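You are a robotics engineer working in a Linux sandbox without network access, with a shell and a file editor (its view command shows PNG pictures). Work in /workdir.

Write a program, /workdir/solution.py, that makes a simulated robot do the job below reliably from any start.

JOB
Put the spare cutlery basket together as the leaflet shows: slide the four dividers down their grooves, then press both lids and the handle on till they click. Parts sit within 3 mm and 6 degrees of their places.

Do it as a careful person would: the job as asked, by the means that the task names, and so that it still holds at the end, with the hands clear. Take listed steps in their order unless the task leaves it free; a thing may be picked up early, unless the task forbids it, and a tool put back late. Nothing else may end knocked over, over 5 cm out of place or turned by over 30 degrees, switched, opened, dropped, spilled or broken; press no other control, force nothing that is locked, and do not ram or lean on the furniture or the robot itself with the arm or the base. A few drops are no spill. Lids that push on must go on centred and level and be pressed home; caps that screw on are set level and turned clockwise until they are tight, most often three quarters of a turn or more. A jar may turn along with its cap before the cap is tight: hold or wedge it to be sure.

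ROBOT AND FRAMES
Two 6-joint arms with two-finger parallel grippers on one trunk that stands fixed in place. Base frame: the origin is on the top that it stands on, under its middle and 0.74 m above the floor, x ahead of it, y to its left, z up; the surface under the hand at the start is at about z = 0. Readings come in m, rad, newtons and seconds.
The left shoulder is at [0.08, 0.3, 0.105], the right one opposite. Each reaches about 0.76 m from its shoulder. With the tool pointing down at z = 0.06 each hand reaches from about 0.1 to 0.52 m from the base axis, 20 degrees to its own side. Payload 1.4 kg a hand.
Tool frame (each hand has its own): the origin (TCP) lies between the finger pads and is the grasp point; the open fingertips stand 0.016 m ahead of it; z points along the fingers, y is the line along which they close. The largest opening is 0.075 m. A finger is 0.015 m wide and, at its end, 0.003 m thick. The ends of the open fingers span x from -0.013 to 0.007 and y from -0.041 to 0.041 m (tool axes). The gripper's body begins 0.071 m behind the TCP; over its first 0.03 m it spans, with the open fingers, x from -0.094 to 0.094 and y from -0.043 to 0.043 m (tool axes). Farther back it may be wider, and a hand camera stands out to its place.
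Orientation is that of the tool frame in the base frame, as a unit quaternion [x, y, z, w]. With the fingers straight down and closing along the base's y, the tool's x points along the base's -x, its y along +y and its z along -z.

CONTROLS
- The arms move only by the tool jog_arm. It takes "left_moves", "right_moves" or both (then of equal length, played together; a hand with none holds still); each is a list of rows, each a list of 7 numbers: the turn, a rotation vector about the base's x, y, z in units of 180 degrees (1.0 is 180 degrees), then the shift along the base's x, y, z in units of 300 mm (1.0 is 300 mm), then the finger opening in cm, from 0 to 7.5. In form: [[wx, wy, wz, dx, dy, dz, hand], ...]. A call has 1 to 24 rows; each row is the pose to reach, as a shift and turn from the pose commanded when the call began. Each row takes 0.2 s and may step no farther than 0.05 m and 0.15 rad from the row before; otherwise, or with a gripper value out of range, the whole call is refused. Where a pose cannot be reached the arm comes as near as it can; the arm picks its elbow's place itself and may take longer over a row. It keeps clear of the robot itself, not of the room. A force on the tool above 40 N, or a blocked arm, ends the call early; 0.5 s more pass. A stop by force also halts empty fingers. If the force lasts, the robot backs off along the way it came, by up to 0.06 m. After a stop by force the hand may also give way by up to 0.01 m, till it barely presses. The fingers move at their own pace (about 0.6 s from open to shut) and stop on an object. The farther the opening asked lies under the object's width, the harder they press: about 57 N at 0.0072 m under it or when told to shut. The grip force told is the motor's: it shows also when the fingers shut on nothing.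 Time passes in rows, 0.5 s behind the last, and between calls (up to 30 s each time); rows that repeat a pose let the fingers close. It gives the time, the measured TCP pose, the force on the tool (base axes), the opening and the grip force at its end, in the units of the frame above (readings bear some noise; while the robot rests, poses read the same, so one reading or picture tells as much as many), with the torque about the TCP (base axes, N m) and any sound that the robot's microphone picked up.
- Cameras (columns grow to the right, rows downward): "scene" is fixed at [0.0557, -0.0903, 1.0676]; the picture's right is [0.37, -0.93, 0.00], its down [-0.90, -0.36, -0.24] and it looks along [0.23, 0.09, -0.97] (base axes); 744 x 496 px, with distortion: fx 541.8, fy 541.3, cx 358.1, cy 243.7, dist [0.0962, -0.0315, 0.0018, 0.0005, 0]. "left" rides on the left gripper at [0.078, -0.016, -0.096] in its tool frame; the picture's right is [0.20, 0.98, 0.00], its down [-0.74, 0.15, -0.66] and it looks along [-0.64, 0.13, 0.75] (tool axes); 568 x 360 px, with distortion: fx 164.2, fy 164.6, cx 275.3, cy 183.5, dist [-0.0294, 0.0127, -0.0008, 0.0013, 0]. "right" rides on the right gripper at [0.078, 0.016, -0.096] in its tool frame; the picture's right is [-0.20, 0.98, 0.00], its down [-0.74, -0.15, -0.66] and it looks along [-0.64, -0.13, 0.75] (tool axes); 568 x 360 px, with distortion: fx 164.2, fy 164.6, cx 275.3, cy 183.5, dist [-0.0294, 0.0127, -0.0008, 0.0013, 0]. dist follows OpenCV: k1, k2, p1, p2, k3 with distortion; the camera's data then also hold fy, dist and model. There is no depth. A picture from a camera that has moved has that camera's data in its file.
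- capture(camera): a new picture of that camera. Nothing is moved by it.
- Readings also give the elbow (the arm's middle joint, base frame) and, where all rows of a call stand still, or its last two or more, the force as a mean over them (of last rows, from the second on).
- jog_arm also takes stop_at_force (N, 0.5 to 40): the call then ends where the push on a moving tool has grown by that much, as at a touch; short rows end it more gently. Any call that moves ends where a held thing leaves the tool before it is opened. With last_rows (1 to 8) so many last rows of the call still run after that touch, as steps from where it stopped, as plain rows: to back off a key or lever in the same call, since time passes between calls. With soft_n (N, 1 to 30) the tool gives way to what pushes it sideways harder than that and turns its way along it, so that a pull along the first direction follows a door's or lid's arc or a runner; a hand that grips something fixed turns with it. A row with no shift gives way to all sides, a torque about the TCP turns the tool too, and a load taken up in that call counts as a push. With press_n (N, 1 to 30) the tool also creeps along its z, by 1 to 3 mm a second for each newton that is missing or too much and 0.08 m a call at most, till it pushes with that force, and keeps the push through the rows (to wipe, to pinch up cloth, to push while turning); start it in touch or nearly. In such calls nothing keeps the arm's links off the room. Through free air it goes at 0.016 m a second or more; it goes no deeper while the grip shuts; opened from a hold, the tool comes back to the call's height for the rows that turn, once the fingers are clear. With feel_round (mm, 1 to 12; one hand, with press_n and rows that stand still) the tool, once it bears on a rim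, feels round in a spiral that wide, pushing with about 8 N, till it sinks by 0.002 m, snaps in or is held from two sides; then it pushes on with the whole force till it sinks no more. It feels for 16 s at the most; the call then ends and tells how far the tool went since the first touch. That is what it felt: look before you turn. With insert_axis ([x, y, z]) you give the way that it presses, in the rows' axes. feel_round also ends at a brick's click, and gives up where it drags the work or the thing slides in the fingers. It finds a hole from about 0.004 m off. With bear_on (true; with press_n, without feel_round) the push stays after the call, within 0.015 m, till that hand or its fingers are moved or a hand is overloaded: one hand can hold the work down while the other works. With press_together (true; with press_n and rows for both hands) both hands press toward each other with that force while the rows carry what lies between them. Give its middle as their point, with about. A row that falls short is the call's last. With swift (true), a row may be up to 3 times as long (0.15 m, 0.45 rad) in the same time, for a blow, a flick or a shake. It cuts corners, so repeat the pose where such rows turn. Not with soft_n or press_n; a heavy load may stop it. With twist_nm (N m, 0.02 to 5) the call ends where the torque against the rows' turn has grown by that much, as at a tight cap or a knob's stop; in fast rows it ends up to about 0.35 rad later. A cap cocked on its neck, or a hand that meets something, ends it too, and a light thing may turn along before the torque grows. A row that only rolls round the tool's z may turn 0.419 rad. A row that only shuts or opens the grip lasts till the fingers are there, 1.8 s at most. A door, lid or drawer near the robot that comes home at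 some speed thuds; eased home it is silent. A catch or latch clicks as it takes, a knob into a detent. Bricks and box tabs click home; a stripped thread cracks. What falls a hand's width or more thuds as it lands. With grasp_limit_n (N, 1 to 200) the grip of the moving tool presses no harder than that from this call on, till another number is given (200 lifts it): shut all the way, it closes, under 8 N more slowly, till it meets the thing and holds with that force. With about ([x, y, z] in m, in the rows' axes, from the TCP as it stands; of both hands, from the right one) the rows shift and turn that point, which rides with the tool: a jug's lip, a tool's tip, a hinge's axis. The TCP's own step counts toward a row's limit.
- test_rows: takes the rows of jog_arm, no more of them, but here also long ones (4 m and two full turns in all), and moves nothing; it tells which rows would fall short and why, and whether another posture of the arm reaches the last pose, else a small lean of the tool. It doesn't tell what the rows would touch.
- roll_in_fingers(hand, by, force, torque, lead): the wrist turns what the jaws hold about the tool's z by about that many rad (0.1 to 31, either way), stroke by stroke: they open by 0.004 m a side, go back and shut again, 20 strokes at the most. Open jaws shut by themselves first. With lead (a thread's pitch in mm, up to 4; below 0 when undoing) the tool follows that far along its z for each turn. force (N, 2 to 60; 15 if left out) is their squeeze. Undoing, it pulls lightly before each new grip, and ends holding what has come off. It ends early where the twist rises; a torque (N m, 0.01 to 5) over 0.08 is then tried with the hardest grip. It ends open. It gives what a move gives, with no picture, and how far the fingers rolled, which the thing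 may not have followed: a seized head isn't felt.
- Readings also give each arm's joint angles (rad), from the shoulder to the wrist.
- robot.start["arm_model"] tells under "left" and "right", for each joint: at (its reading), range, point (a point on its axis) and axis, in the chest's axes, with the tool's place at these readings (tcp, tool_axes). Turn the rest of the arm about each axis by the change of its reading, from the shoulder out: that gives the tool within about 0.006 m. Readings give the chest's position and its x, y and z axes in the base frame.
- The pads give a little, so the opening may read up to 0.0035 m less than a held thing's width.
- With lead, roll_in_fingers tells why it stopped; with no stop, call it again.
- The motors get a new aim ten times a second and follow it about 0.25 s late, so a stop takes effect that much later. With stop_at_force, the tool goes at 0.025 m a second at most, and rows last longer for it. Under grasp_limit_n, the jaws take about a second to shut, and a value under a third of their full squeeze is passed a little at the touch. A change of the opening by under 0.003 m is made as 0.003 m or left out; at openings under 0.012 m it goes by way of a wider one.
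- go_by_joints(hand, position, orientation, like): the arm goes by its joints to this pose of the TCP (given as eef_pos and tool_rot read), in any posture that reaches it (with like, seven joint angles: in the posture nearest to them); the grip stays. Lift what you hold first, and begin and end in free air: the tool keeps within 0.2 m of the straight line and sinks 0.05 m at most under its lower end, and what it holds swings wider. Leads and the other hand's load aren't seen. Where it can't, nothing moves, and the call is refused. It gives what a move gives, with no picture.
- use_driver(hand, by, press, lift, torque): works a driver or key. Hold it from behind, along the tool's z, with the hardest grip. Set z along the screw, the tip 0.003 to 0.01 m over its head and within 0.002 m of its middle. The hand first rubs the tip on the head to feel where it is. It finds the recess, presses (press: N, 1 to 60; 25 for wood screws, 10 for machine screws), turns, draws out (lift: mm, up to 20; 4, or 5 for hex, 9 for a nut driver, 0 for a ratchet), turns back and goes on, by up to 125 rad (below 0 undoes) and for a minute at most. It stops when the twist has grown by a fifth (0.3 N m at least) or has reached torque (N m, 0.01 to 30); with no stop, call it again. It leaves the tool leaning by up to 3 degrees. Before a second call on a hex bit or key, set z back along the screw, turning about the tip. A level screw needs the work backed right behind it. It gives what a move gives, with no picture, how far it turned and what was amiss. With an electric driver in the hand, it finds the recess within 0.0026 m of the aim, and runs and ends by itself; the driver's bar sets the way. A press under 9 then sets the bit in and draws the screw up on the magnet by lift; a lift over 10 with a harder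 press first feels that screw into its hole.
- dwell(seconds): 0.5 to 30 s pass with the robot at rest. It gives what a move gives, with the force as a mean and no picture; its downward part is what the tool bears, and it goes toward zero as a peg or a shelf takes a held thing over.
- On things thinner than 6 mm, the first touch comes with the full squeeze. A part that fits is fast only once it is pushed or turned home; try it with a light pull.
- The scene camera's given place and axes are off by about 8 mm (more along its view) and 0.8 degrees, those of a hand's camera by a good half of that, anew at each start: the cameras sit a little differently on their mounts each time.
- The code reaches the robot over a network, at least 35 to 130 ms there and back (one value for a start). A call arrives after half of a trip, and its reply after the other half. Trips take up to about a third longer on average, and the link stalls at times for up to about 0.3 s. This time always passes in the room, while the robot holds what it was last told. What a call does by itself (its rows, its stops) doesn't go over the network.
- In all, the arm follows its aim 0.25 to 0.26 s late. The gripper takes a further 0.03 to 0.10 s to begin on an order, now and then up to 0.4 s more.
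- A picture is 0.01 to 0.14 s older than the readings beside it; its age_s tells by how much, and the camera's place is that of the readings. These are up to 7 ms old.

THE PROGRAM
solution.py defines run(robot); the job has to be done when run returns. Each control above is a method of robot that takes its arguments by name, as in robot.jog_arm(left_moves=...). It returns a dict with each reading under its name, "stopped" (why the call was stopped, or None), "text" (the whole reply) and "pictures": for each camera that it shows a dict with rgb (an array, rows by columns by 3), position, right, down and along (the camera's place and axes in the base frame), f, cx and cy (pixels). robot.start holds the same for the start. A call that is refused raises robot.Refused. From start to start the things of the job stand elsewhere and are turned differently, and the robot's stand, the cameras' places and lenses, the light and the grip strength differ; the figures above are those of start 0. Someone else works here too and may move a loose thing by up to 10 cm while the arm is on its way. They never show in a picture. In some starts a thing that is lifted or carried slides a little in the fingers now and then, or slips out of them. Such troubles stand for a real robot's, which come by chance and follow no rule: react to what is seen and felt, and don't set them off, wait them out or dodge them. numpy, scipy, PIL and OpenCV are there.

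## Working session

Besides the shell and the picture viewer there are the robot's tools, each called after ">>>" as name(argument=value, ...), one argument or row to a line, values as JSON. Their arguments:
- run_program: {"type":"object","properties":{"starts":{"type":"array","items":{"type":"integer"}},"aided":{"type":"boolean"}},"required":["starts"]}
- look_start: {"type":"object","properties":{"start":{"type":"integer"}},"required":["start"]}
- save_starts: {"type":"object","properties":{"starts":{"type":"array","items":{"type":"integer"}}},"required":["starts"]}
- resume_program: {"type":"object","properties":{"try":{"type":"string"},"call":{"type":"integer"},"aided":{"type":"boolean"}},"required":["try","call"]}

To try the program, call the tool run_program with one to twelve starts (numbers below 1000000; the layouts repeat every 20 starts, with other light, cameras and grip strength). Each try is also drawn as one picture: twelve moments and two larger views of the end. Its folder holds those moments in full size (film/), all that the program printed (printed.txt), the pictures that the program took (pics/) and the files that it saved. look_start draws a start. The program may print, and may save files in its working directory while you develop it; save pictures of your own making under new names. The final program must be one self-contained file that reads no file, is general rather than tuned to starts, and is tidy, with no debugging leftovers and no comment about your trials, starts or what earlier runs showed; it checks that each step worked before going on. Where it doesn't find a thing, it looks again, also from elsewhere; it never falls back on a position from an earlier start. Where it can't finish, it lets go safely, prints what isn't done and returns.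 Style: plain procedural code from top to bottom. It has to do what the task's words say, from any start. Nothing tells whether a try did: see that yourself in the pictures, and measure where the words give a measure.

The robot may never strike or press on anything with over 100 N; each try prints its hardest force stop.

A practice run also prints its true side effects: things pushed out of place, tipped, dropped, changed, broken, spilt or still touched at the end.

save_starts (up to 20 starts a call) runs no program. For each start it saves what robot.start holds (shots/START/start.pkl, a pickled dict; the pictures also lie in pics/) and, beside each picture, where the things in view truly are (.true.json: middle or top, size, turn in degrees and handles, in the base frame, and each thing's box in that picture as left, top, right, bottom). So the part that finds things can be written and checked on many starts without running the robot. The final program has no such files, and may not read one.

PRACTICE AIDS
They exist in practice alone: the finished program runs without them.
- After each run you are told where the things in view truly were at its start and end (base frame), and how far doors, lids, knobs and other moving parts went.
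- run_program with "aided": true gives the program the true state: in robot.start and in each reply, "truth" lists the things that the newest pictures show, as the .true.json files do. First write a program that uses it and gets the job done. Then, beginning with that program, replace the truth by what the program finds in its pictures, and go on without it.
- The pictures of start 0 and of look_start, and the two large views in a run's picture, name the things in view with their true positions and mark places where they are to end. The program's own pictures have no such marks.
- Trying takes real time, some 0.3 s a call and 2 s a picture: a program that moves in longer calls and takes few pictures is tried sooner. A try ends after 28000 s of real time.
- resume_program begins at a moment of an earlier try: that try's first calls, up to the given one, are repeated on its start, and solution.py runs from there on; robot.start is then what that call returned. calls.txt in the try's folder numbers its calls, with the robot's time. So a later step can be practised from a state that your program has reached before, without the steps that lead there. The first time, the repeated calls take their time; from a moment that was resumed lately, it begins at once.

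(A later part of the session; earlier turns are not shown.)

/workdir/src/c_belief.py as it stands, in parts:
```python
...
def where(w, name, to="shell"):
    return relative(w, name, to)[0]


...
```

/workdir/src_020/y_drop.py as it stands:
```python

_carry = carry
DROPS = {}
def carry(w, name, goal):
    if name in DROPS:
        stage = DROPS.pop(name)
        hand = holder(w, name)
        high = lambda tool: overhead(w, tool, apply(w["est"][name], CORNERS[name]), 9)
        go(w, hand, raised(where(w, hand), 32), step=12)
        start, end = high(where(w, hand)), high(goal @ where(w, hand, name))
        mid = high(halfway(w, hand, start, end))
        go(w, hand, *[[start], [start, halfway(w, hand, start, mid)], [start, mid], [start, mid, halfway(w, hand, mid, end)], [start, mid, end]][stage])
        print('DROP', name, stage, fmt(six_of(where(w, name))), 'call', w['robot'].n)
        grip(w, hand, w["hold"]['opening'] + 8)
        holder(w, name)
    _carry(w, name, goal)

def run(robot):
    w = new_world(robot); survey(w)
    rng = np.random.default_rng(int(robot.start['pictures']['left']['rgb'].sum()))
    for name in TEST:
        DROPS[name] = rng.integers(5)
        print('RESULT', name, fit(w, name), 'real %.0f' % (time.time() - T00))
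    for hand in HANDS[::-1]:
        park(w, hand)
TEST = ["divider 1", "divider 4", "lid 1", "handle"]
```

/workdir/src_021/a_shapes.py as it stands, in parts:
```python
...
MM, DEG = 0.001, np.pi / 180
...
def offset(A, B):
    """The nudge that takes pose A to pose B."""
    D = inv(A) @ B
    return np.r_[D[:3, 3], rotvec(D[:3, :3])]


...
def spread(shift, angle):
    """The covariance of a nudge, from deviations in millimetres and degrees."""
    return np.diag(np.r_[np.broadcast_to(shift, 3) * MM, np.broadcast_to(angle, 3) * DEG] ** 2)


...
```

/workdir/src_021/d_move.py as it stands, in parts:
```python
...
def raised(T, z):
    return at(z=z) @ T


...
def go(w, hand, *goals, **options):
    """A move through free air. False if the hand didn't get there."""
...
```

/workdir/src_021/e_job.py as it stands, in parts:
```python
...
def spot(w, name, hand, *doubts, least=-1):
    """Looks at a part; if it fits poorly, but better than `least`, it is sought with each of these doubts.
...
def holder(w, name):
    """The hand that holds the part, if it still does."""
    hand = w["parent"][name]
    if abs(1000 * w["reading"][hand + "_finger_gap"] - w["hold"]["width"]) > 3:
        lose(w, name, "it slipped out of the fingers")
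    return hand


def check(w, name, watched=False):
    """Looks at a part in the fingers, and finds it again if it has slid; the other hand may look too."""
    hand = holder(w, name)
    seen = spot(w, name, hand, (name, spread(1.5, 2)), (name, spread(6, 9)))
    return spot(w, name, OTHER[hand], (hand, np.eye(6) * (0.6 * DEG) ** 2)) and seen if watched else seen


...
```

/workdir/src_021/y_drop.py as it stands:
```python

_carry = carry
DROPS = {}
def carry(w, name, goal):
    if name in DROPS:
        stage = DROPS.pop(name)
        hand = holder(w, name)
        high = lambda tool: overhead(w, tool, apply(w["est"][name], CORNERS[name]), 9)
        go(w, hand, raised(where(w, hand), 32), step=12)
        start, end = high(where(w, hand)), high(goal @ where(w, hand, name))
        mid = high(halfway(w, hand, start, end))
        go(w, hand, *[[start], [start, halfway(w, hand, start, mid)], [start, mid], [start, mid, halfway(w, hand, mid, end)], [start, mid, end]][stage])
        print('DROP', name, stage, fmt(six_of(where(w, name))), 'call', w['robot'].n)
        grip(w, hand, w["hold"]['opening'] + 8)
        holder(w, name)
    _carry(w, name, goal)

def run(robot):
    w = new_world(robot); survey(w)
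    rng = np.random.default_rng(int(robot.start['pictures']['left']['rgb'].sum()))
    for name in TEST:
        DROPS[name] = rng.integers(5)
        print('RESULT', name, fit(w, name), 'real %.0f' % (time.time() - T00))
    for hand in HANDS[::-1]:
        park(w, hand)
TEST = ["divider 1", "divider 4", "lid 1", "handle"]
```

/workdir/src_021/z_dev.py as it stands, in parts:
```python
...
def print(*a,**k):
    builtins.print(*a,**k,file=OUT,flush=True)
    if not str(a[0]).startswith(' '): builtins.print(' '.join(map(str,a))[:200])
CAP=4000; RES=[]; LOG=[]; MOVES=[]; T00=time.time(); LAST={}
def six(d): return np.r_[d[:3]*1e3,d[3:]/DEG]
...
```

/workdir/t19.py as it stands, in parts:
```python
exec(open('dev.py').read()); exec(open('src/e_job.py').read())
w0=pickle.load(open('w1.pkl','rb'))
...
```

>>> run_program(
  starts=[300,301,302,303,304,305,306,307,308,309,310,311],
)

```text
start 300: the program ran to its end; ended at 574 s after 299 calls; force stops 0; side effects: none; picture: runs/021_start300/film.png
truly, at the start (base frame, m): basket divider middle [0.343, 0.135, 0.061], turned -90.0 degrees; basket divider middle [0.343, 0.19, 0.061], turned -90.0 degrees; basket divider middle [0.343, 0.245, 0.061], turned -90.0 degrees; basket divider middle [0.343, 0.3, 0.061], turned -90.0 degrees; grid lid middle [0.328, -0.345, 0.035], turned -90.0 degrees; grid lid middle [0.418, -0.345, 0.035], turned -90.0 degrees; bow handle middle [0.438, 0.175, 0.073], turned -90.0 degrees; basket shell middle [0.293, -0.065, 0.067], turned -90.0 degrees; basket kit board middle [0.363, -0.065, 0.022], turned -90.0 degrees; basket leaflet middle [0.644, -0.056, 0.133], turned -88.0 degrees
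truly, at the end (base frame, m): basket divider middle [0.265, -0.1, 0.065], turned -90.0 degrees; basket divider middle [0.319, -0.1, 0.065], turned -90.0 degrees; basket divider middle [0.265, -0.029, 0.065], turned -90.0 degrees; basket divider middle [0.319, -0.028, 0.065], turned -90.0 degrees; grid lid middle [0.265, -0.065, 0.118], turned -90.0 degrees; grid lid middle [0.32, -0.065, 0.118], turned -90.0 degrees; bow handle middle [0.293, -0.065, 0.141], turned -90.0 degrees; basket shell middle [0.293, -0.065, 0.067], turned -90.0 degrees; basket kit board middle [0.363, -0.065, 0.022], turned -90.0 degrees

start 301: the program ran to its end; ended at 635 s after 317 calls; force stops 0; side effects: none; picture: runs/021_start301/film.png
truly, at the start (base frame, m): basket divider middle [0.343, 0.135, 0.061], turned -90.0 degrees; basket divider middle [0.343, 0.19, 0.061], turned -90.0 degrees; basket divider middle [0.343, 0.245, 0.061], turned -90.0 degrees; basket divider middle [0.343, 0.3, 0.061], turned -90.0 degrees; grid lid middle [0.328, -0.345, 0.035], turned -90.0 degrees; grid lid middle [0.418, -0.345, 0.035], turned -90.0 degrees; bow handle middle [0.438, 0.175, 0.073], turned -90.0 degrees; basket shell middle [0.293, -0.065, 0.067], turned -90.0 degrees; basket kit board middle [0.363, -0.065, 0.022], turned -90.0 degrees; basket leaflet middle [0.648, -0.091, 0.133], turned -89.0 degrees
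truly, at the end (base frame, m): basket divider middle [0.265, -0.1, 0.065], turned -90.0 degrees; basket divider middle [0.321, -0.101, 0.065], turned -90.0 degrees; basket divider middle [0.265, -0.029, 0.065], turned -90.0 degrees; basket divider middle [0.32, -0.029, 0.065], turned -90.0 degrees; grid lid middle [0.265, -0.065, 0.118], turned -90.0 degrees; grid lid middle [0.32, -0.065, 0.118], turned -90.0 degrees; bow handle middle [0.293, -0.065, 0.141], turned -90.0 degrees; basket shell middle [0.293, -0.065, 0.067], turned -90.0 degrees; basket kit board middle [0.363, -0.065, 0.022], turned -90.0 degrees

start 302: the program ran to its end; ended at 705 s after 376 calls; force stops 0; side effects: none; picture: runs/021_start302/film.png
truly, at the start (base frame, m): basket divider middle [0.343, 0.135, 0.061], turned -90.0 degrees; basket divider middle [0.343, 0.19, 0.061], turned -90.0 degrees; basket divider middle [0.343, 0.245, 0.061], turned -90.0 degrees; basket divider middle [0.343, 0.3, 0.061], turned -90.0 degrees; grid lid middle [0.328, -0.345, 0.035], turned -90.0 degrees; grid lid middle [0.418, -0.345, 0.035], turned -90.0 degrees; bow handle middle [0.438, 0.175, 0.073], turned -90.0 degrees; basket kit board middle [0.363, -0.065, 0.022], turned -90.0 degrees; basket shell middle [0.293, -0.065, 0.067], turned -90.0 degrees; basket leaflet middle [0.643, -0.152, 0.133], turned -89.0 degrees
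truly, at the end (base frame, m): basket divider middle [0.265, -0.102, 0.065], turned -90.0 degrees; basket divider middle [0.32, -0.101, 0.065], turned -90.0 degrees; basket divider middle [0.265, -0.029, 0.065], turned -90.0 degrees; basket divider middle [0.32, -0.03, 0.065], turned -90.0 degrees; grid lid middle [0.265, -0.065, 0.118], turned -90.0 degrees; grid lid middle [0.32, -0.065, 0.118], turned -90.0 degrees; bow handle middle [0.293, -0.065, 0.141], turned -90.0 degrees; basket shell middle [0.293, -0.065, 0.067], turned -90.0 degrees; basket kit board middle [0.363, -0.065, 0.022], turned -90.0 degrees; basket leaflet middle [0.643, -0.152, 0.133], turned -89.0 degrees

start 303: the program ran to its end; ended at 649 s after 327 calls; force stops 0; side effects: none; picture: runs/021_start303/film.png
truly, at the start (base frame, m): basket divider middle [0.293, 0.235, 0.061], turned -90.0 degrees; basket divider middle [0.293, 0.29, 0.061], turned -90.0 degrees; basket divider middle [0.293, 0.345, 0.061], turned -90.0 degrees; basket divider middle [0.293, 0.4, 0.061], turned -90.0 degrees; grid lid middle [0.278, -0.245, 0.035], turned -90.0 degrees; grid lid middle [0.368, -0.245, 0.035], turned -90.0 degrees; bow handle middle [0.388, 0.275, 0.073], turned -90.0 degrees; basket shell middle [0.243, 0.035, 0.067], turned -90.0 degrees; basket kit board middle [0.313, 0.035, 0.022], turned -90.0 degrees; basket leaflet middle [0.6, 0.038, 0.133], turned -90.0 degrees
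truly, at the end (base frame, m): basket divider middle [0.215, -0.001, 0.065], turned -90.0 degrees; basket divider middle [0.27, -0.001, 0.065], turned -90.0 degrees; basket divider middle [0.215, 0.072, 0.065], turned -90.0 degrees; basket divider middle [0.27, 0.071, 0.065], turned -90.0 degrees; grid lid middle [0.215, 0.035, 0.118], turned -90.0 degrees; grid lid middle [0.27, 0.035, 0.118], turned -90.0 degrees; bow handle middle [0.243, 0.035, 0.141], turned -90.0 degrees; basket shell middle [0.243, 0.035, 0.067], turned -90.0 degrees; basket kit board middle [0.313, 0.035, 0.022], turned -90.0 degrees

start 304: the program ran to its end; ended at 700 s after 325 calls; force stops 0; side effects: none; picture: runs/021_start304/film.png
truly, at the start (base frame, m): basket divider middle [0.293, 0.185, 0.061], turned -90.0 degrees; basket divider middle [0.293, 0.24, 0.061], turned -90.0 degrees; basket divider middle [0.293, 0.295, 0.061], turned -90.0 degrees; basket divider middle [0.293, 0.35, 0.061], turned -90.0 degrees; grid lid middle [0.278, -0.295, 0.035], turned -90.0 degrees; grid lid middle [0.368, -0.295, 0.035], turned -90.0 degrees; bow handle middle [0.388, 0.225, 0.073], turned -90.0 degrees; basket kit board middle [0.313, -0.015, 0.022], turned -90.0 degrees; basket shell middle [0.243, -0.015, 0.067], turned -90.0 degrees; basket leaflet middle [0.595, -0.005, 0.133], turned -90.0 degrees
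truly, at the end (base frame, m): basket divider middle [0.216, -0.051, 0.065], turned -90.0 degrees; basket divider middle [0.271, -0.05, 0.065], turned -90.0 degrees; basket divider middle [0.216, 0.022, 0.065], turned -90.0 degrees; basket divider middle [0.27, 0.022, 0.065], turned -90.0 degrees; grid lid middle [0.216, -0.014, 0.118], turned -90.0 degrees; grid lid middle [0.271, -0.015, 0.118], turned -90.0 degrees; bow handle middle [0.243, -0.015, 0.141], turned -90.0 degrees; basket shell middle [0.243, -0.015, 0.067], turned -90.0 degrees; basket kit board middle [0.313, -0.015, 0.022], turned -90.0 degrees

start 305: the program ran to its end; ended at 763 s after 394 calls; force stops 0; side effects: none; picture: runs/021_start305/film.png
truly, at the start (base frame, m): basket divider middle [0.343, 0.235, 0.061], turned -90.0 degrees; basket divider middle [0.343, 0.29, 0.061], turned -90.0 degrees; basket divider middle [0.343, 0.345, 0.061], turned -90.0 degrees; basket divider middle [0.343, 0.4, 0.061], turned -90.0 degrees; grid lid middle [0.328, -0.245, 0.035], turned -90.0 degrees; grid lid middle [0.418, -0.245, 0.035], turned -90.0 degrees; bow handle middle [0.445, 0.275, 0.073], turned -90.0 degrees; basket shell middle [0.293, 0.035, 0.067], turned -90.0 degrees; basket kit board middle [0.363, 0.035, 0.022], turned -90.0 degrees; basket leaflet middle [0.641, 0.019, 0.133], turned -90.0 degrees
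truly, at the end (base frame, m): basket divider middle [0.265, 0.0, 0.065], turned -90.0 degrees; basket divider middle [0.32, 0.0, 0.065], turned -90.0 degrees; basket divider middle [0.265, 0.071, 0.065], turned -90.0 degrees; basket divider middle [0.32, 0.071, 0.065], turned -90.0 degrees; grid lid middle [0.265, 0.035, 0.118], turned -90.0 degrees; grid lid middle [0.32, 0.035, 0.118], turned -90.0 degrees; bow handle middle [0.292, 0.035, 0.141], turned -90.0 degrees; basket shell middle [0.292, 0.035, 0.067], turned -90.0 degrees; basket kit board middle [0.363, 0.035, 0.022], turned -90.0 degrees

start 306: the program ran to its end; ended at 622 s after 321 calls; force stops 0; side effects: none; picture: runs/021_start306/film.png
truly, at the start (base frame, m): basket divider middle [0.293, 0.135, 0.061], turned -90.0 degrees; basket divider middle [0.293, 0.19, 0.061], turned -90.0 degrees; basket divider middle [0.293, 0.245, 0.061], turned -90.0 degrees; basket divider middle [0.293, 0.3, 0.061], turned -90.0 degrees; grid lid middle [0.278, -0.345, 0.035], turned -90.0 degrees; grid lid middle [0.368, -0.345, 0.035], turned -90.0 degrees; bow handle middle [0.388, 0.175, 0.073], turned -90.0 degrees; basket leaflet middle [0.592, -0.106, 0.133], turned -90.0 degrees; basket kit board middle [0.313, -0.065, 0.022], turned -90.0 degrees; basket shell middle [0.243, -0.065, 0.067], turned -90.0 degrees
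truly, at the end (base frame, m): basket divider middle [0.215, -0.1, 0.065], turned -90.0 degrees; basket divider middle [0.271, -0.101, 0.065], turned -90.0 degrees; basket divider middle [0.216, -0.029, 0.065], turned -90.0 degrees; basket divider middle [0.271, -0.028, 0.065], turned -90.0 degrees; grid lid middle [0.215, -0.064, 0.118], turned -90.0 degrees; grid lid middle [0.27, -0.065, 0.118], turned -90.0 degrees; bow handle middle [0.243, -0.064, 0.141], turned -90.0 degrees; basket shell middle [0.243, -0.064, 0.067], turned -90.0 degrees; basket kit board middle [0.313, -0.065, 0.022], turned -90.0 degrees; basket leaflet middle [0.592, -0.106, 0.133], turned -90.0 degrees

start 307: the program ran to its end; ended at 642 s after 323 calls; force stops 0; side effects: none; picture: runs/021_start307/film.png
truly, at the start (base frame, m): basket divider middle [0.293, 0.085, 0.061], turned -90.0 degrees; basket divider middle [0.293, 0.14, 0.061], turned -90.0 degrees; basket divider middle [0.293, 0.195, 0.061], turned -90.0 degrees; basket divider middle [0.293, 0.25, 0.061], turned -90.0 degrees; grid lid middle [0.278, -0.395, 0.035], turned -90.0 degrees; grid lid middle [0.368, -0.395, 0.035], turned -90.0 degrees; bow handle middle [0.388, 0.125, 0.073], turned -90.0 degrees; basket leaflet middle [0.595, -0.177, 0.133], turned -88.0 degrees; basket kit board middle [0.313, -0.115, 0.022], turned -90.0 degrees; basket shell middle [0.243, -0.115, 0.067], turned -90.0 degrees
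truly, at the end (base frame, m): basket divider middle [0.215, -0.151, 0.065], turned -90.0 degrees; basket divider middle [0.269, -0.15, 0.065], turned -90.0 degrees; basket divider middle [0.215, -0.078, 0.065], turned -90.0 degrees; basket divider middle [0.271, -0.079, 0.065], turned -90.0 degrees; grid lid middle [0.215, -0.115, 0.118], turned -90.0 degrees; grid lid middle [0.27, -0.115, 0.118], turned -90.0 degrees; bow handle middle [0.243, -0.115, 0.141], turned -90.0 degrees; basket shell middle [0.243, -0.115, 0.067], turned -90.0 degrees; basket kit board middle [0.313, -0.115, 0.022], turned -90.0 degrees; basket leaflet middle [0.595, -0.177, 0.133], turned -88.0 degrees

start 308: the program ran to its end; ended at 897 s after 378 calls; force stops 0; side effects: none; picture: runs/021_start308/film.png
truly, at the start (base frame, m): basket divider middle [0.343, 0.085, 0.061], turned -90.0 degrees; basket divider middle [0.343, 0.14, 0.061], turned -90.0 degrees; basket divider middle [0.343, 0.195, 0.061], turned -90.0 degrees; basket divider middle [0.343, 0.25, 0.061], turned -90.0 degrees; grid lid middle [0.328, -0.395, 0.035], turned -90.0 degrees; grid lid middle [0.418, -0.395, 0.035], turned -90.0 degrees; bow handle middle [0.438, 0.125, 0.073], turned -90.0 degrees; basket kit board middle [0.363, -0.115, 0.022], turned -90.0 degrees; basket shell middle [0.293, -0.115, 0.067], turned -90.0 degrees; basket leaflet middle [0.638, -0.115, 0.133], turned -90.0 degrees
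truly, at the end (base frame, m): basket divider middle [0.265, -0.151, 0.065], turned -90.0 degrees; basket divider middle [0.32, -0.151, 0.065], turned -90.0 degrees; basket divider middle [0.265, -0.078, 0.065], turned -90.0 degrees; basket divider middle [0.32, -0.078, 0.065], turned -90.0 degrees; grid lid middle [0.265, -0.115, 0.118], turned -90.0 degrees; grid lid middle [0.32, -0.115, 0.118], turned -90.0 degrees; bow handle middle [0.293, -0.115, 0.141], turned -90.0 degrees; basket shell middle [0.293, -0.115, 0.067], turned -90.0 degrees; basket kit board middle [0.363, -0.115, 0.022], turned -90.0 degrees

start 309: the program ran to its end; ended at 751 s after 358 calls; force stops 0; side effects: none; picture: runs/021_start309/film.png
truly, at the start (base frame, m): basket divider middle [0.293, 0.085, 0.061], turned -90.0 degrees; basket divider middle [0.293, 0.14, 0.061], turned -90.0 degrees; basket divider middle [0.293, 0.195, 0.061], turned -90.0 degrees; basket divider middle [0.293, 0.25, 0.061], turned -90.0 degrees; grid lid middle [0.278, -0.395, 0.035], turned -90.0 degrees; grid lid middle [0.368, -0.395, 0.035], turned -90.0 degrees; bow handle middle [0.388, 0.125, 0.073], turned -90.0 degrees; basket kit board middle [0.313, -0.115, 0.022], turned -90.0 degrees; basket shell middle [0.243, -0.115, 0.067], turned -90.0 degrees; basket leaflet middle [0.595, -0.111, 0.133], turned -90.0 degrees; option key middle [0.474, -0.52, -0.176], turned -90.0 degrees; panel kit board middle [0.514, -0.115, -0.189], turned -90.0 degrees; sump housing middle [0.18, -0.126, -0.121], turned -90.0 degrees; end cap middle [0.559, -0.51, -0.174], turned -90.0 degrees; short spray arm middle [0.18, -0.49, -0.176], turned 0.0 degrees; coarse filter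 middle [0.105, 0.175, -0.155], turned -90.0 degrees
truly, at the end (base frame, m): basket divider middle [0.215, -0.151, 0.065], turned -91.0 degrees; basket divider middle [0.269, -0.151, 0.065], turned -90.0 degrees; basket divider middle [0.214, -0.079, 0.065], turned -90.0 degrees; basket divider middle [0.269, -0.079, 0.065], turned -90.0 degrees; grid lid middle [0.215, -0.116, 0.118], turned -90.0 degrees; grid lid middle [0.27, -0.116, 0.118], turned -90.0 degrees; bow handle middle [0.242, -0.116, 0.141], turned -90.0 degrees; basket shell middle [0.242, -0.116, 0.067], turned -90.0 degrees; basket kit board middle [0.313, -0.115, 0.022], turned -90.0 degrees; short spray arm middle [0.18, -0.49, -0.176], turned 0.0 degrees; coarse filter middle [0.105, 0.175, -0.155], turned -90.0 degrees; ribbed salt cap middle [0.095, -0.405, -0.173], turned -90.0 degrees; micro filter middle [0.105, 0.085, -0.16], turned -90.0 degrees; seal ring middle [0.095, -0.315, -0.181], turned -90.0 degrees; option key middle [0.474, -0.52, -0.176], turned -90.0 degrees

start 310: the program ran to its end; ended at 595 s after 296 calls; force stops 0; side effects: none; picture: runs/021_start310/film.png
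truly, at the start (base frame, m): basket divider middle [0.343, 0.135, 0.061], turned -90.0 degrees; basket divider middle [0.343, 0.19, 0.061], turned -90.0 degrees; basket divider middle [0.343, 0.245, 0.061], turned -90.0 degrees; basket divider middle [0.343, 0.3, 0.061], turned -90.0 degrees; grid lid middle [0.328, -0.345, 0.035], turned -90.0 degrees; grid lid middle [0.418, -0.345, 0.035], turned -90.0 degrees; bow handle middle [0.438, 0.175, 0.073], turned -90.0 degrees; basket kit board middle [0.363, -0.065, 0.022], turned -90.0 degrees; basket shell middle [0.293, -0.065, 0.067], turned -90.0 degrees; basket leaflet middle [0.641, -0.065, 0.133], turned -90.0 degrees
truly, at the end (base frame, m): basket divider middle [0.265, -0.1, 0.065], turned -89.0 degrees; basket divider middle [0.319, -0.101, 0.065], turned -90.0 degrees; basket divider middle [0.265, -0.028, 0.065], turned -90.0 degrees; basket divider middle [0.32, -0.028, 0.065], turned -89.0 degrees; grid lid middle [0.265, -0.064, 0.118], turned -90.0 degrees; grid lid middle [0.32, -0.064, 0.118], turned -90.0 degrees; bow handle middle [0.292, -0.064, 0.141], turned -90.0 degrees; basket shell middle [0.292, -0.064, 0.067], turned -90.0 degrees; basket kit board middle [0.363, -0.065, 0.022], turned -90.0 degrees

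start 311: the program ran to its end; ended at 637 s after 297 calls; force stops 0; side effects: none; picture: runs/021_start311/film.png
truly, at the start (base frame, m): basket divider middle [0.343, 0.085, 0.061], turned -90.0 degrees; basket divider middle [0.343, 0.14, 0.061], turned -90.0 degrees; basket divider middle [0.343, 0.195, 0.061], turned -90.0 degrees; basket divider middle [0.343, 0.25, 0.061], turned -90.0 degrees; grid lid middle [0.328, -0.395, 0.035], turned -90.0 degrees; grid lid middle [0.418, -0.395, 0.035], turned -90.0 degrees; bow handle middle [0.438, 0.125, 0.073], turned -90.0 degrees; basket kit board middle [0.363, -0.115, 0.022], turned -90.0 degrees; basket shell middle [0.293, -0.115, 0.067], turned -90.0 degrees; basket leaflet middle [0.643, -0.124, 0.133], turned -89.0 degrees
truly, at the end (base frame, m): basket divider middle [0.265, -0.15, 0.065], turned -90.0 degrees; basket divider middle [0.32, -0.15, 0.065], turned -90.0 degrees; basket divider middle [0.264, -0.078, 0.065], turned -90.0 degrees; basket divider middle [0.319, -0.078, 0.065], turned -90.0 degrees; grid lid middle [0.265, -0.115, 0.118], turned -90.0 degrees; grid lid middle [0.32, -0.115, 0.118], turned -90.0 degrees; bow handle middle [0.292, -0.115, 0.141], turned -90.0 degrees; basket shell middle [0.292, -0.115, 0.067], turned -90.0 degrees; basket kit board middle [0.363, -0.115, 0.022], turned -90.0 degrees
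```

```bash
cd /workdir; for d in runs/021_start3*; do echo "$d: $(cat $d/printed.txt | tr '\n' '|' | cut -c1-400)"; done; ls runs/021_start308; tail -3 runs/021_start308/calls.txt | cut -c1-300
```

```text
runs/021_start300: 
runs/021_start301: 
runs/021_start302: 
runs/021_start303: 
runs/021_start304: 
runs/021_start305: 
runs/021_start306: 
runs/021_start307: 
runs/021_start308: 
runs/021_start309: 
runs/021_start310: 
runs/021_start311: 
calls.txt
film
film.png
pics
printed.txt
solution.py
376 891.9 s jog_arm
377 895.6 s jog_arm
378 896.8 s jog_arm
```

View /workdir/runs/021_start308/film.png

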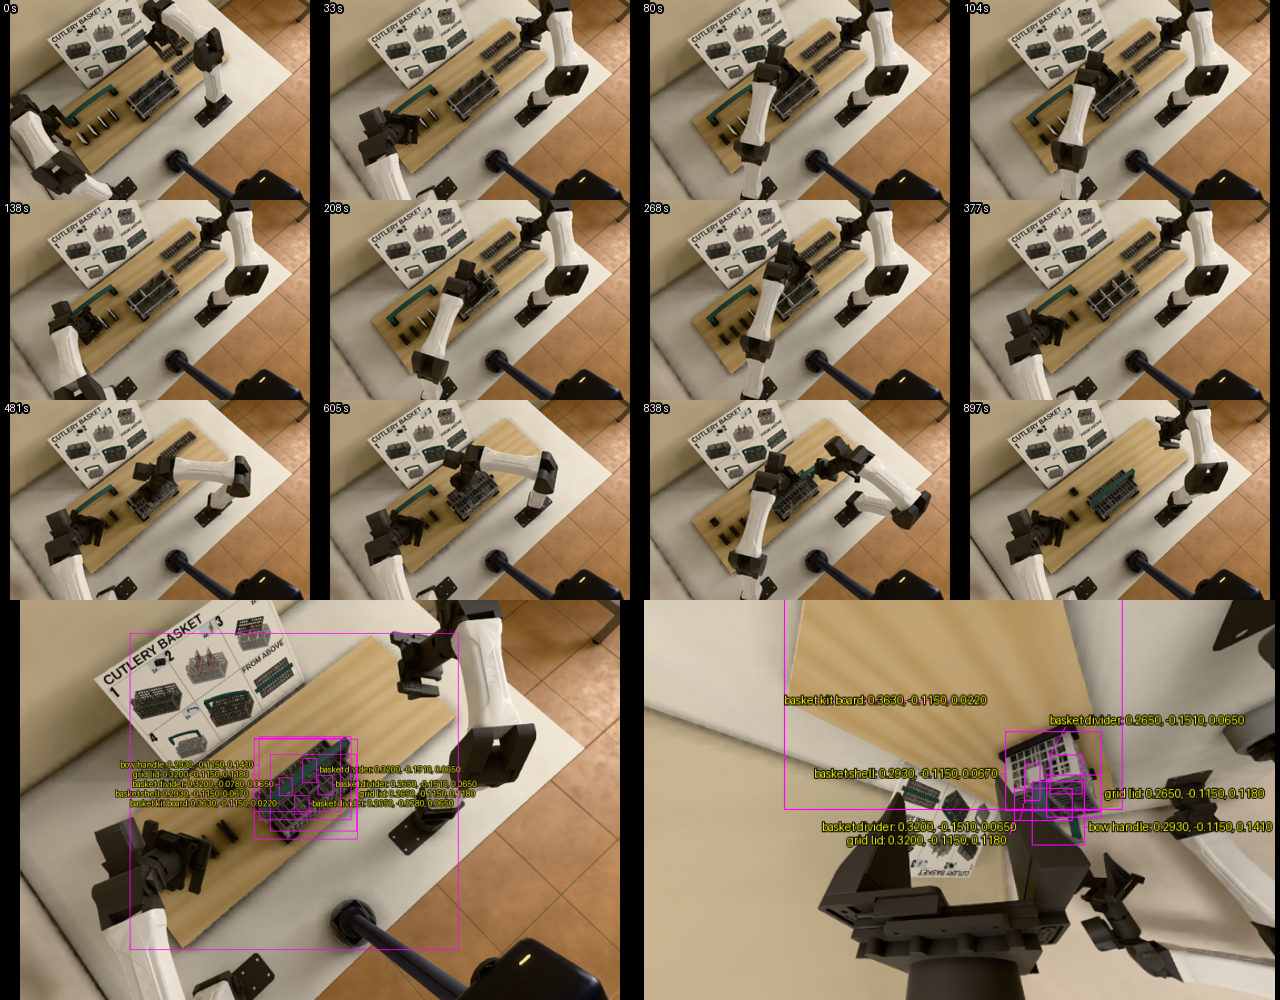

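```bash
cd /workdir && cp solution.py final_021.py && sed -i 's/^TEST = .*/TEST = ["divider 1", "divider 4"]/' src/y_drop.py && sed -i 's/CAP=4000/CAP=3000/' src/z_dev.py && ./build.sh e_job.py y_drop.py z_dev.py && python -c "import ast;ast.parse(open('solution.py').read())"
```

```text
(no output)
```

>>> run_program(
  starts=[400,403,407,408,412,415],
  aided=true,
)

```text
start 400: the program ran to its end; ended at 727 s after 214 calls; force stops 0; side effects: none; picture: runs/022_start400/film.png
truly, at the start (base frame, m): basket divider middle [0.343, 0.135, 0.061], turned -90.0 degrees; basket divider middle [0.343, 0.19, 0.061], turned -90.0 degrees; basket divider middle [0.343, 0.245, 0.061], turned -90.0 degrees; basket divider middle [0.343, 0.3, 0.061], turned -90.0 degrees; grid lid middle [0.328, -0.345, 0.035], turned -90.0 degrees; grid lid middle [0.418, -0.345, 0.035], turned -90.0 degrees; bow handle middle [0.438, 0.175, 0.073], turned -90.0 degrees; basket shell middle [0.293, -0.065, 0.067], turned -90.0 degrees; basket kit board middle [0.363, -0.065, 0.022], turned -90.0 degrees; basket leaflet middle [0.644, -0.056, 0.133], turned -88.0 degrees
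truly, at the end (base frame, m): basket divider middle [0.265, -0.101, 0.065], turned 89.0 degrees; basket divider middle [0.329, 0.19, 0.061], turned -91.0 degrees; basket divider middle [0.343, 0.245, 0.061], turned -90.0 degrees; basket divider middle [0.328, -0.052, 0.114], turned -159.0 degrees; grid lid middle [0.328, -0.345, 0.035], turned -90.0 degrees; grid lid middle [0.418, -0.345, 0.035], turned -90.0 degrees; bow handle middle [0.438, 0.175, 0.073], turned -90.0 degrees; basket shell middle [0.293, -0.064, 0.067], turned -90.0 degrees; basket kit board middle [0.363, -0.065, 0.022], turned -90.0 degrees
DROP divider 1 4 [26.9 35.7 111.9 -0.3 0.1 -0.3] call 21
divider 1: it slipped out of the fingers
FOUND divider 1 true[0.4 -0.0 -1.3] yaw 261 tilt 90
divider 1: it lies where it can't be taken
FOUND divider 1 true[0.6 -0.2 -2.0] yaw 261 tilt 90
divider 1: it lies where it can't be taken
FOUND divider 1 true[0.3 -0.1 -1.6] yaw 261 tilt 90
divider 1: it lies where it can't be taken
FOUND divider 1 true[0.7 -0.3 -2.1] yaw 261 tilt 90
RESULT divider 1 False real 1441
DROP divider 4 1 [28.0 140.6 112.4 -0.9 0.0 1.2] call 59
divider 4: it slipped out of the fingers
FOUND divider 4 true[-0.0 0.3 0.2] yaw 0 tilt 68
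divider 4: the fingers missed it
FOUND divider 4 true[0.3 0.4 -0.5] yaw 0 tilt 68
UNSEEN divider 4 0.6301132701326583
CAUGHT divider 4 [[-0.9, -0.1, 90.0], [-1.0, 0.3, 90.3]]
UNSEEN divider 4 0.6295276539481267
UNSEEN divider 4 0.6422812159428749
CAUGHT divider 4 [[-1.3, 1.4, 86.6], [-1.3, 1.3, 86.3]]
UNSEEN divider 4 0.6315321288162168
UNSEEN divider 4 0.6361863032950532
CAUGHT divider 4 [[1.0, 0.7, 90.2], [1.0, 0.8, 90.2]]
UNSEEN divider 4 0.6344424111416507
UNSEEN divider 4 0.6238870403315014
CAUGHT divider 4 [[0.4, 1.5, 92.2], [0.4, 1.6, 91.9]]
UNSEEN divider 4 0.6488282001674406
CAUGHT divider 4 [[0.5, 1.9, 92.4], [0.5, 2.0, 92.7]]
UNSEEN divider 4 0.62296584753946
CAUGHT divider 4 [[-2.9, -0.1, 86.2], [-2.9, 0.1, 86.2]]
divider 4: it wouldn't go in
FOUND divider 4 true[-0.0 -0.5 0.2] yaw -60 tilt 90
RESULT divider 4 True real 2122
real 2124 cpu 766

start 403: the program ran to its end; ended at 445 s after 86 calls; force stops 0; side effects: none; picture: runs/022_start403/film.png
truly, at the start (base frame, m): basket divider middle [0.293, 0.235, 0.061], turned -90.0 degrees; basket divider middle [0.293, 0.29, 0.061], turned -90.0 degrees; basket divider middle [0.293, 0.345, 0.061], turned -90.0 degrees; basket divider middle [0.293, 0.4, 0.061], turned -90.0 degrees; grid lid middle [0.278, -0.245, 0.035], turned -90.0 degrees; grid lid middle [0.368, -0.245, 0.035], turned -90.0 degrees; bow handle middle [0.388, 0.275, 0.073], turned -90.0 degrees; basket shell middle [0.243, 0.035, 0.067], turned -90.0 degrees; basket kit board middle [0.313, 0.035, 0.022], turned -90.0 degrees; basket leaflet middle [0.6, 0.038, 0.133], turned -90.0 degrees
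truly, at the end (base frame, m): basket divider middle [0.216, 0.043, 0.114], turned 85.0 degrees; basket divider middle [0.293, 0.29, 0.061], turned -90.0 degrees; basket divider middle [0.293, 0.345, 0.061], turned -90.0 degrees; basket divider middle [0.23, 0.216, 0.024], turned 135.0 degrees; grid lid middle [0.278, -0.245, 0.035], turned -90.0 degrees; grid lid middle [0.368, -0.245, 0.035], turned -90.0 degrees; bow handle middle [0.388, 0.275, 0.073], turned -90.0 degrees; basket shell middle [0.243, 0.035, 0.067], turned -90.0 degrees; basket kit board middle [0.313, 0.035, 0.022], turned -90.0 degrees
DROP divider 1 3 [31.7 119.2 111.2 -0.6 0.2 0.2] call 21
divider 1: it slipped out of the fingers
FOUND divider 1 true[0.6 -0.5 -1.9] yaw -88 tilt 90
divider 1: it lies where it can't be taken
FOUND divider 1 true[0.2 -0.5 -0.1] yaw -88 tilt 90
divider 1: it lies where it can't be taken
FOUND divider 1 true[-0.1 -0.4 -0.0] yaw -88 tilt 90
divider 1: it lies where it can't be taken
FOUND divider 1 true[-0.1 -0.3 0.1] yaw -88 tilt 90
RESULT divider 1 False real 561
DROP divider 4 3 [-9.0 22.8 112.5 -0.5 0.3 0.3] call 59
divider 4: it slipped out of the fingers
FOUND divider 4 true[0.1 0.7 -0.3] yaw 175 tilt 90
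divider 4: it lies where it can't be taken
FOUND divider 4 true[0.9 -0.1 -1.5] yaw 175 tilt 90
divider 4: it lies where it can't be taken
FOUND divider 4 true[0.7 0.3 -1.0] yaw 175 tilt 90
divider 4: it lies where it can't be taken
FOUND divider 4 true[0.6 0.1 -1.1] yaw 175 tilt 90
RESULT divider 4 False real 1650
real 1659 cpu 544

start 407: the program ran to its end; ended at 768 s after 142 calls; force stops 0; side effects: none; picture: runs/022_start407/film.png
truly, at the start (base frame, m): basket divider middle [0.293, 0.085, 0.061], turned -90.0 degrees; basket divider middle [0.293, 0.14, 0.061], turned -90.0 degrees; basket divider middle [0.293, 0.195, 0.061], turned -90.0 degrees; basket divider middle [0.293, 0.25, 0.061], turned -90.0 degrees; grid lid middle [0.278, -0.395, 0.035], turned -90.0 degrees; grid lid middle [0.368, -0.395, 0.035], turned -90.0 degrees; bow handle middle [0.388, 0.125, 0.073], turned -90.0 degrees; basket leaflet middle [0.595, -0.177, 0.133], turned -88.0 degrees; basket kit board middle [0.313, -0.115, 0.022], turned -90.0 degrees; basket shell middle [0.243, -0.115, 0.067], turned -90.0 degrees
truly, at the end (base frame, m): basket divider middle [0.293, 0.084, 0.061], turned -90.0 degrees; basket divider middle [0.293, 0.14, 0.061], turned -90.0 degrees; basket divider middle [0.293, 0.195, 0.061], turned -90.0 degrees; basket divider middle [0.291, 0.088, 0.083], turned -90.0 degrees; grid lid middle [0.278, -0.395, 0.035], turned -90.0 degrees; grid lid middle [0.368, -0.395, 0.035], turned -90.0 degrees; bow handle middle [0.388, 0.125, 0.073], turned -90.0 degrees; basket shell middle [0.243, -0.115, 0.067], turned -90.0 degrees; basket kit board middle [0.313, -0.115, 0.022], turned -90.0 degrees; basket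 leaflet middle [0.595, -0.177, 0.133], turned -88.0 degrees
DROP divider 1 2 [39.8 199.8 112.1 -1.9 0.2 -0.0] call 21
divider 1: it slipped out of the fingers
NOT FOUND divider 1
FOUND divider 1 true[-10.6 14.9 -12.4] yaw 0 tilt 4
UNSEEN divider 1 0.3120061881610204
divider 1: it isn't where it was
NOT FOUND divider 1
FOUND divider 1 true[-8.9 11.7 -18.9] yaw 0 tilt 4
UNSEEN divider 1 0.2171624879731059
divider 1: it isn't where it was
NOT FOUND divider 1
FOUND divider 1 true[-3.0 16.2 -6.1] yaw 0 tilt 4
UNSEEN divider 1 0.5684722506394788
divider 1: it isn't where it was
NOT FOUND divider 1
FOUND divider 1 true[-6.0 18.8 -1.1] yaw 0 tilt 4
RESULT divider 1 False real 966
UNSEEN divider 4 0.47746928092993357
divider 4: it isn't where it was
NOT FOUND divider 4
NOT FOUND divider 4
NOT FOUND divider 4
NOT FOUND divider 4
NOT FOUND divider 4
NOT FOUND divider 4
NOT FOUND divider 4
NOT FOUND divider 4
divider 4: it is nowhere to be seen
RESULT divider 4 False real 1680
real 1687 cpu 548

start 408: the program ran to its end; ended at 885 s after 178 calls; force stops 0; side effects: none; picture: runs/022_start408/film.png
truly, at the start (base frame, m): basket divider middle [0.343, 0.085, 0.061], turned -90.0 degrees; basket divider middle [0.343, 0.14, 0.061], turned -90.0 degrees; basket divider middle [0.343, 0.195, 0.061], turned -90.0 degrees; basket divider middle [0.343, 0.25, 0.061], turned -90.0 degrees; grid lid middle [0.328, -0.395, 0.035], turned -90.0 degrees; grid lid middle [0.418, -0.395, 0.035], turned -90.0 degrees; bow handle middle [0.438, 0.125, 0.073], turned -90.0 degrees; basket kit board middle [0.363, -0.115, 0.022], turned -90.0 degrees; basket shell middle [0.293, -0.115, 0.067], turned -90.0 degrees; basket leaflet middle [0.638, -0.115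, 0.133], turned -90.0 degrees; panel kit board middle [0.564, -0.115, -0.189], turned -90.0 degrees; sump kit board middle [0.23, -0.115, -0.19], turned -90.0 degrees
truly, at the end (base frame, m): basket divider middle [0.407, 0.119, 0.035], turned 173.0 degrees; basket divider middle [0.343, 0.141, 0.061], turned -90.0 degrees; basket divider middle [0.343, 0.195, 0.061], turned -90.0 degrees; basket divider middle [0.321, -0.076, 0.043], turned 180.0 degrees; grid lid middle [0.328, -0.395, 0.035], turned -90.0 degrees; grid lid middle [0.418, -0.395, 0.035], turned -90.0 degrees; bow handle middle [0.438, 0.125, 0.073], turned -90.0 degrees; basket shell middle [0.293, -0.115, 0.067], turned -90.0 degrees; basket kit board middle [0.363, -0.115, 0.022], turned -90.0 degrees
DROP divider 1 4 [27.1 36.5 113.2 0.0 0.1 -0.2] call 21
divider 1: it slipped out of the fingers
NOT FOUND divider 1
NOT FOUND divider 1
NOT FOUND divider 1
FOUND divider 1 true[-15.9 -1.1 -12.7] yaw 270 tilt 90
divider 1: it lies where it can't be taken
NOT FOUND divider 1
NOT FOUND divider 1
NOT FOUND divider 1
NOT FOUND divider 1
FOUND divider 1 true[84.7 83.3 -73.4] yaw 270 tilt 90
divider 1: it lies where it can't be taken
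FOUND divider 1 true[19.1 -37.3 -54.3] yaw 270 tilt 90
divider 1: it lies where it can't be taken
NOT FOUND divider 1
NOT FOUND divider 1
NOT FOUND divider 1
FOUND divider 1 true[-8.9 1.8 -18.1] yaw 270 tilt 90
RESULT divider 1 False real 1892
DROP divider 4 3 [-9.1 23.8 112.5 -0.5 0.1 0.4] call 119
divider 4: it slipped out of the fingers
FOUND divider 4 true[0.3 0.3 -0.2] yaw 0 tilt 64
SHIFT divider 4 [102.0 240.0 0.0 0.0 0.0 30.0] 60
UNSEEN divider 4 0.6431680668326257
UNSEEN divider 4 0.29665792866788865
divider 4: it isn't where it was
FOUND divider 4 true[1.1 -0.2 -0.8] yaw 263 tilt 73
SHIFT divider 4 [9.0 240.0 2.0 69.3 -69.3 -69.3] 6
divider 4: the hand couldn't get to it
SHIFT divider 4 [9.0 240.0 2.0 69.3 -69.3 -69.3] 6
divider 4: the hand couldn't get to it
SHIFT divider 4 [9.0 240.0 2.0 69.3 -69.3 -69.3] 6
divider 4: the hand couldn't get to it
RESULT divider 4 False real 2178
real 2180 cpu 882

start 412: the program ran to its end; ended at 485 s after 108 calls; force stops 0; side effects: none; picture: runs/022_start412/film.png
truly, at the start (base frame, m): basket divider middle [0.293, 0.135, 0.061], turned -90.0 degrees; basket divider middle [0.293, 0.19, 0.061], turned -90.0 degrees; basket divider middle [0.293, 0.245, 0.061], turned -90.0 degrees; basket divider middle [0.293, 0.3, 0.061], turned -90.0 degrees; grid lid middle [0.278, -0.345, 0.035], turned -90.0 degrees; grid lid middle [0.368, -0.345, 0.035], turned -90.0 degrees; bow handle middle [0.388, 0.175, 0.073], turned -90.0 degrees; basket kit board middle [0.313, -0.065, 0.022], turned -90.0 degrees; basket leaflet middle [0.598, -0.092, 0.133], turned -91.0 degrees; basket shell middle [0.243, -0.065, 0.067], turned -90.0 degrees
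truly, at the end (base frame, m): basket divider middle [0.181, 0.078, 0.047], turned -91.0 degrees; basket divider middle [0.293, 0.19, 0.061], turned -90.0 degrees; basket divider middle [0.293, 0.245, 0.061], turned -90.0 degrees; basket divider middle [0.327, 0.082, 0.024], turned -7.0 degrees; grid lid middle [0.278, -0.345, 0.035], turned -90.0 degrees; grid lid middle [0.368, -0.345, 0.035], turned -90.0 degrees; bow handle middle [0.388, 0.175, 0.073], turned -90.0 degrees; basket shell middle [0.243, -0.065, 0.067], turned -90.0 degrees; basket kit board middle [0.313, -0.065, 0.022], turned -90.0 degrees
DROP divider 1 3 [31.3 118.7 111.2 -0.7 0.1 -0.2] call 21
divider 1: it slipped out of the fingers
FOUND divider 1 true[-0.2 0.1 0.3] yaw 111 tilt 90
divider 1: it lies where it can't be taken
FOUND divider 1 true[0.1 0.1 0.1] yaw 111 tilt 90
divider 1: it lies where it can't be taken
FOUND divider 1 true[0.1 0.2 -0.1] yaw 111 tilt 90
divider 1: it lies where it can't be taken
FOUND divider 1 true[0.2 0.3 0.0] yaw 111 tilt 90
RESULT divider 1 False real 478
DROP divider 4 1 [28.2 141.2 110.9 -1.8 0.2 0.2] call 59
divider 4: it slipped out of the fingers
FOUND divider 4 true[6.2 -5.9 -19.5] yaw -1 tilt 90
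divider 4: it lies where it can't be taken
FOUND divider 4 true[0.3 0.8 -0.8] yaw -1 tilt 90
SHIFT divider 4 [102.0 240.0 0.0 0.0 0.0 60.0] 8
UNSEEN divider 4 0.6435978608180399
divider 4: it isn't where it was
FOUND divider 4 true[3.3 -0.2 0.0] yaw -1 tilt 90
SHIFT divider 4 [102.0 240.0 0.0 0.0 0.0 30.0] 27
divider 4: the fingers missed it
FOUND divider 4 true[-0.7 1.0 0.4] yaw -1 tilt 90
RESULT divider 4 False real 1530
real 1538 cpu 506

start 415: the program ran to its end; ended at 724 s after 141 calls; force stops 0; side effects: none; picture: runs/022_start415/film.png
truly, at the start (base frame, m): basket divider middle [0.343, 0.135, 0.061], turned -90.0 degrees; basket divider middle [0.343, 0.19, 0.061], turned -90.0 degrees; basket divider middle [0.343, 0.245, 0.061], turned -90.0 degrees; basket divider middle [0.343, 0.3, 0.061], turned -90.0 degrees; grid lid middle [0.328, -0.345, 0.035], turned -90.0 degrees; grid lid middle [0.418, -0.345, 0.035], turned -90.0 degrees; bow handle middle [0.438, 0.175, 0.073], turned -90.0 degrees; basket shell middle [0.293, -0.065, 0.067], turned -90.0 degrees; basket kit board middle [0.363, -0.065, 0.022], turned -90.0 degrees; basket leaflet middle [0.641, -0.035, 0.133], turned -89.0 degrees
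truly, at the end (base frame, m): basket divider middle [0.388, 0.186, 0.059], turned 122.0 degrees; basket divider middle [0.343, 0.191, 0.061], turned -90.0 degrees; basket divider middle [0.343, 0.245, 0.061], turned -90.0 degrees; basket divider middle [0.332, 0.049, 0.061], turned -90.0 degrees; grid lid middle [0.328, -0.345, 0.035], turned -90.0 degrees; grid lid middle [0.418, -0.345, 0.035], turned -90.0 degrees; bow handle middle [0.438, 0.175, 0.073], turned -90.0 degrees; basket shell middle [0.293, -0.065, 0.067], turned -90.0 degrees; basket kit board middle [0.363, -0.065, 0.022], turned -90.0 degrees
DROP divider 1 3 [32.6 119.0 111.3 -0.4 0.3 0.4] call 21
divider 1: it slipped out of the fingers
NOT FOUND divider 1
NOT FOUND divider 1
NOT FOUND divider 1
NOT FOUND divider 1
NOT FOUND divider 1
NOT FOUND divider 1
NOT FOUND divider 1
NOT FOUND divider 1
divider 1: it is nowhere to be seen
RESULT divider 1 False real 920
DROP divider 4 4 [-25.9 -37.3 113.0 -0.4 -0.2 -0.2] call 87
divider 4: it slipped out of the fingers
FOUND divider 4 true[1.3 -0.5 -1.3] yaw 1 tilt 66
SHIFT divider 4 [102.0 240.0 0.0 -0.0 -0.0 -150.0] 51
SHIFT divider 4 [3.8 259.5 2.0 -52.4 -90.7 90.7] 1
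UNSEEN divider 4 0.22481824968542372
divider 4: it isn't where it was
FOUND divider 4 true[-0.5 -0.9 0.1] yaw 0 tilt 11
divider 4: it lies where it can't be taken
FOUND divider 4 true[-2.1 -1.7 0.7] yaw 212 tilt 20
divider 4: it lies where it can't be taken
RESULT divider 4 False real 1884
real 1892 cpu 697
```

```bash
cd /workdir && python - <<'EOF'
def sub(p,a,b):
    s=open(p).read(); assert s.count(a)==1,(p,a,s.count(a)); open(p,'w').write(s.replace(a,b))
sub('src/e_job.py','''    hand = holder(w, name)
    seen = spot(w, name, hand, (name, spread(1.5, 2)), (name, spread(6, 9)))
''','''    hand, before = holder(w, name), w["est"][name]
    seen = spot(w, name, hand, (name, spread(1.5, 2)), (name, spread(6, 9)))
    if np.linalg.norm(offset(before, w["est"][name])[:3]) > 4 * MM:
        print(f"{name}: it has shifted in the fingers")
''')
sub('src/e_job.py','''        hand = holder(w, name)
        go(w, hand, raised(where(w, hand), max(0, 98''','''        print(f"{name}: it isn't seen to have gone in, so it is lifted again")
        hand = holder(w, name)
        go(w, hand, raised(where(w, hand), max(0, 98''')
EOF
sed -i 's/CAP=3000/CAP=4000/' src/z_dev.py; ./build.sh e_job.py z_dev.py; cat stats.py
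```

```text
import re,glob,sys,collections,numpy as np
A=collections.defaultdict(list)
for f in sorted(glob.glob('runs/01[4689]_*/log.txt')+glob.glob('runs/02*/log.txt')):
    stage=None
    for line in open(f):
        m=re.match(r'  (divider \d|lid \d|handle) hold',line)
        if m: stage=m.group(1); k=0; continue
        if stage and ' look ' in line and k<3:
            k+=1; s=stage[0]+(stage[-1] if stage[-1].isdigit() else '')
            m=re.search(r' %s:(-?\d+)'%s,line); A[stage[0],k].append(int(m.group(1)) if m else 0)
        m=re.match(r'   refit (\w+ ?\d?) (\w+ ?\d?) (-?[\d.]+) -> (-?[\d.]+)/\d+ (\[.*\])',line)
        if m and float(m.group(3))>0 and float(m.group(4))>max(.65,float(m.group(3))+.06): print(f[5:17],k,line.strip())
for k in sorted(A): print(k,len(A[k]),sorted(A[k])[:14],np.median(A[k]))
```

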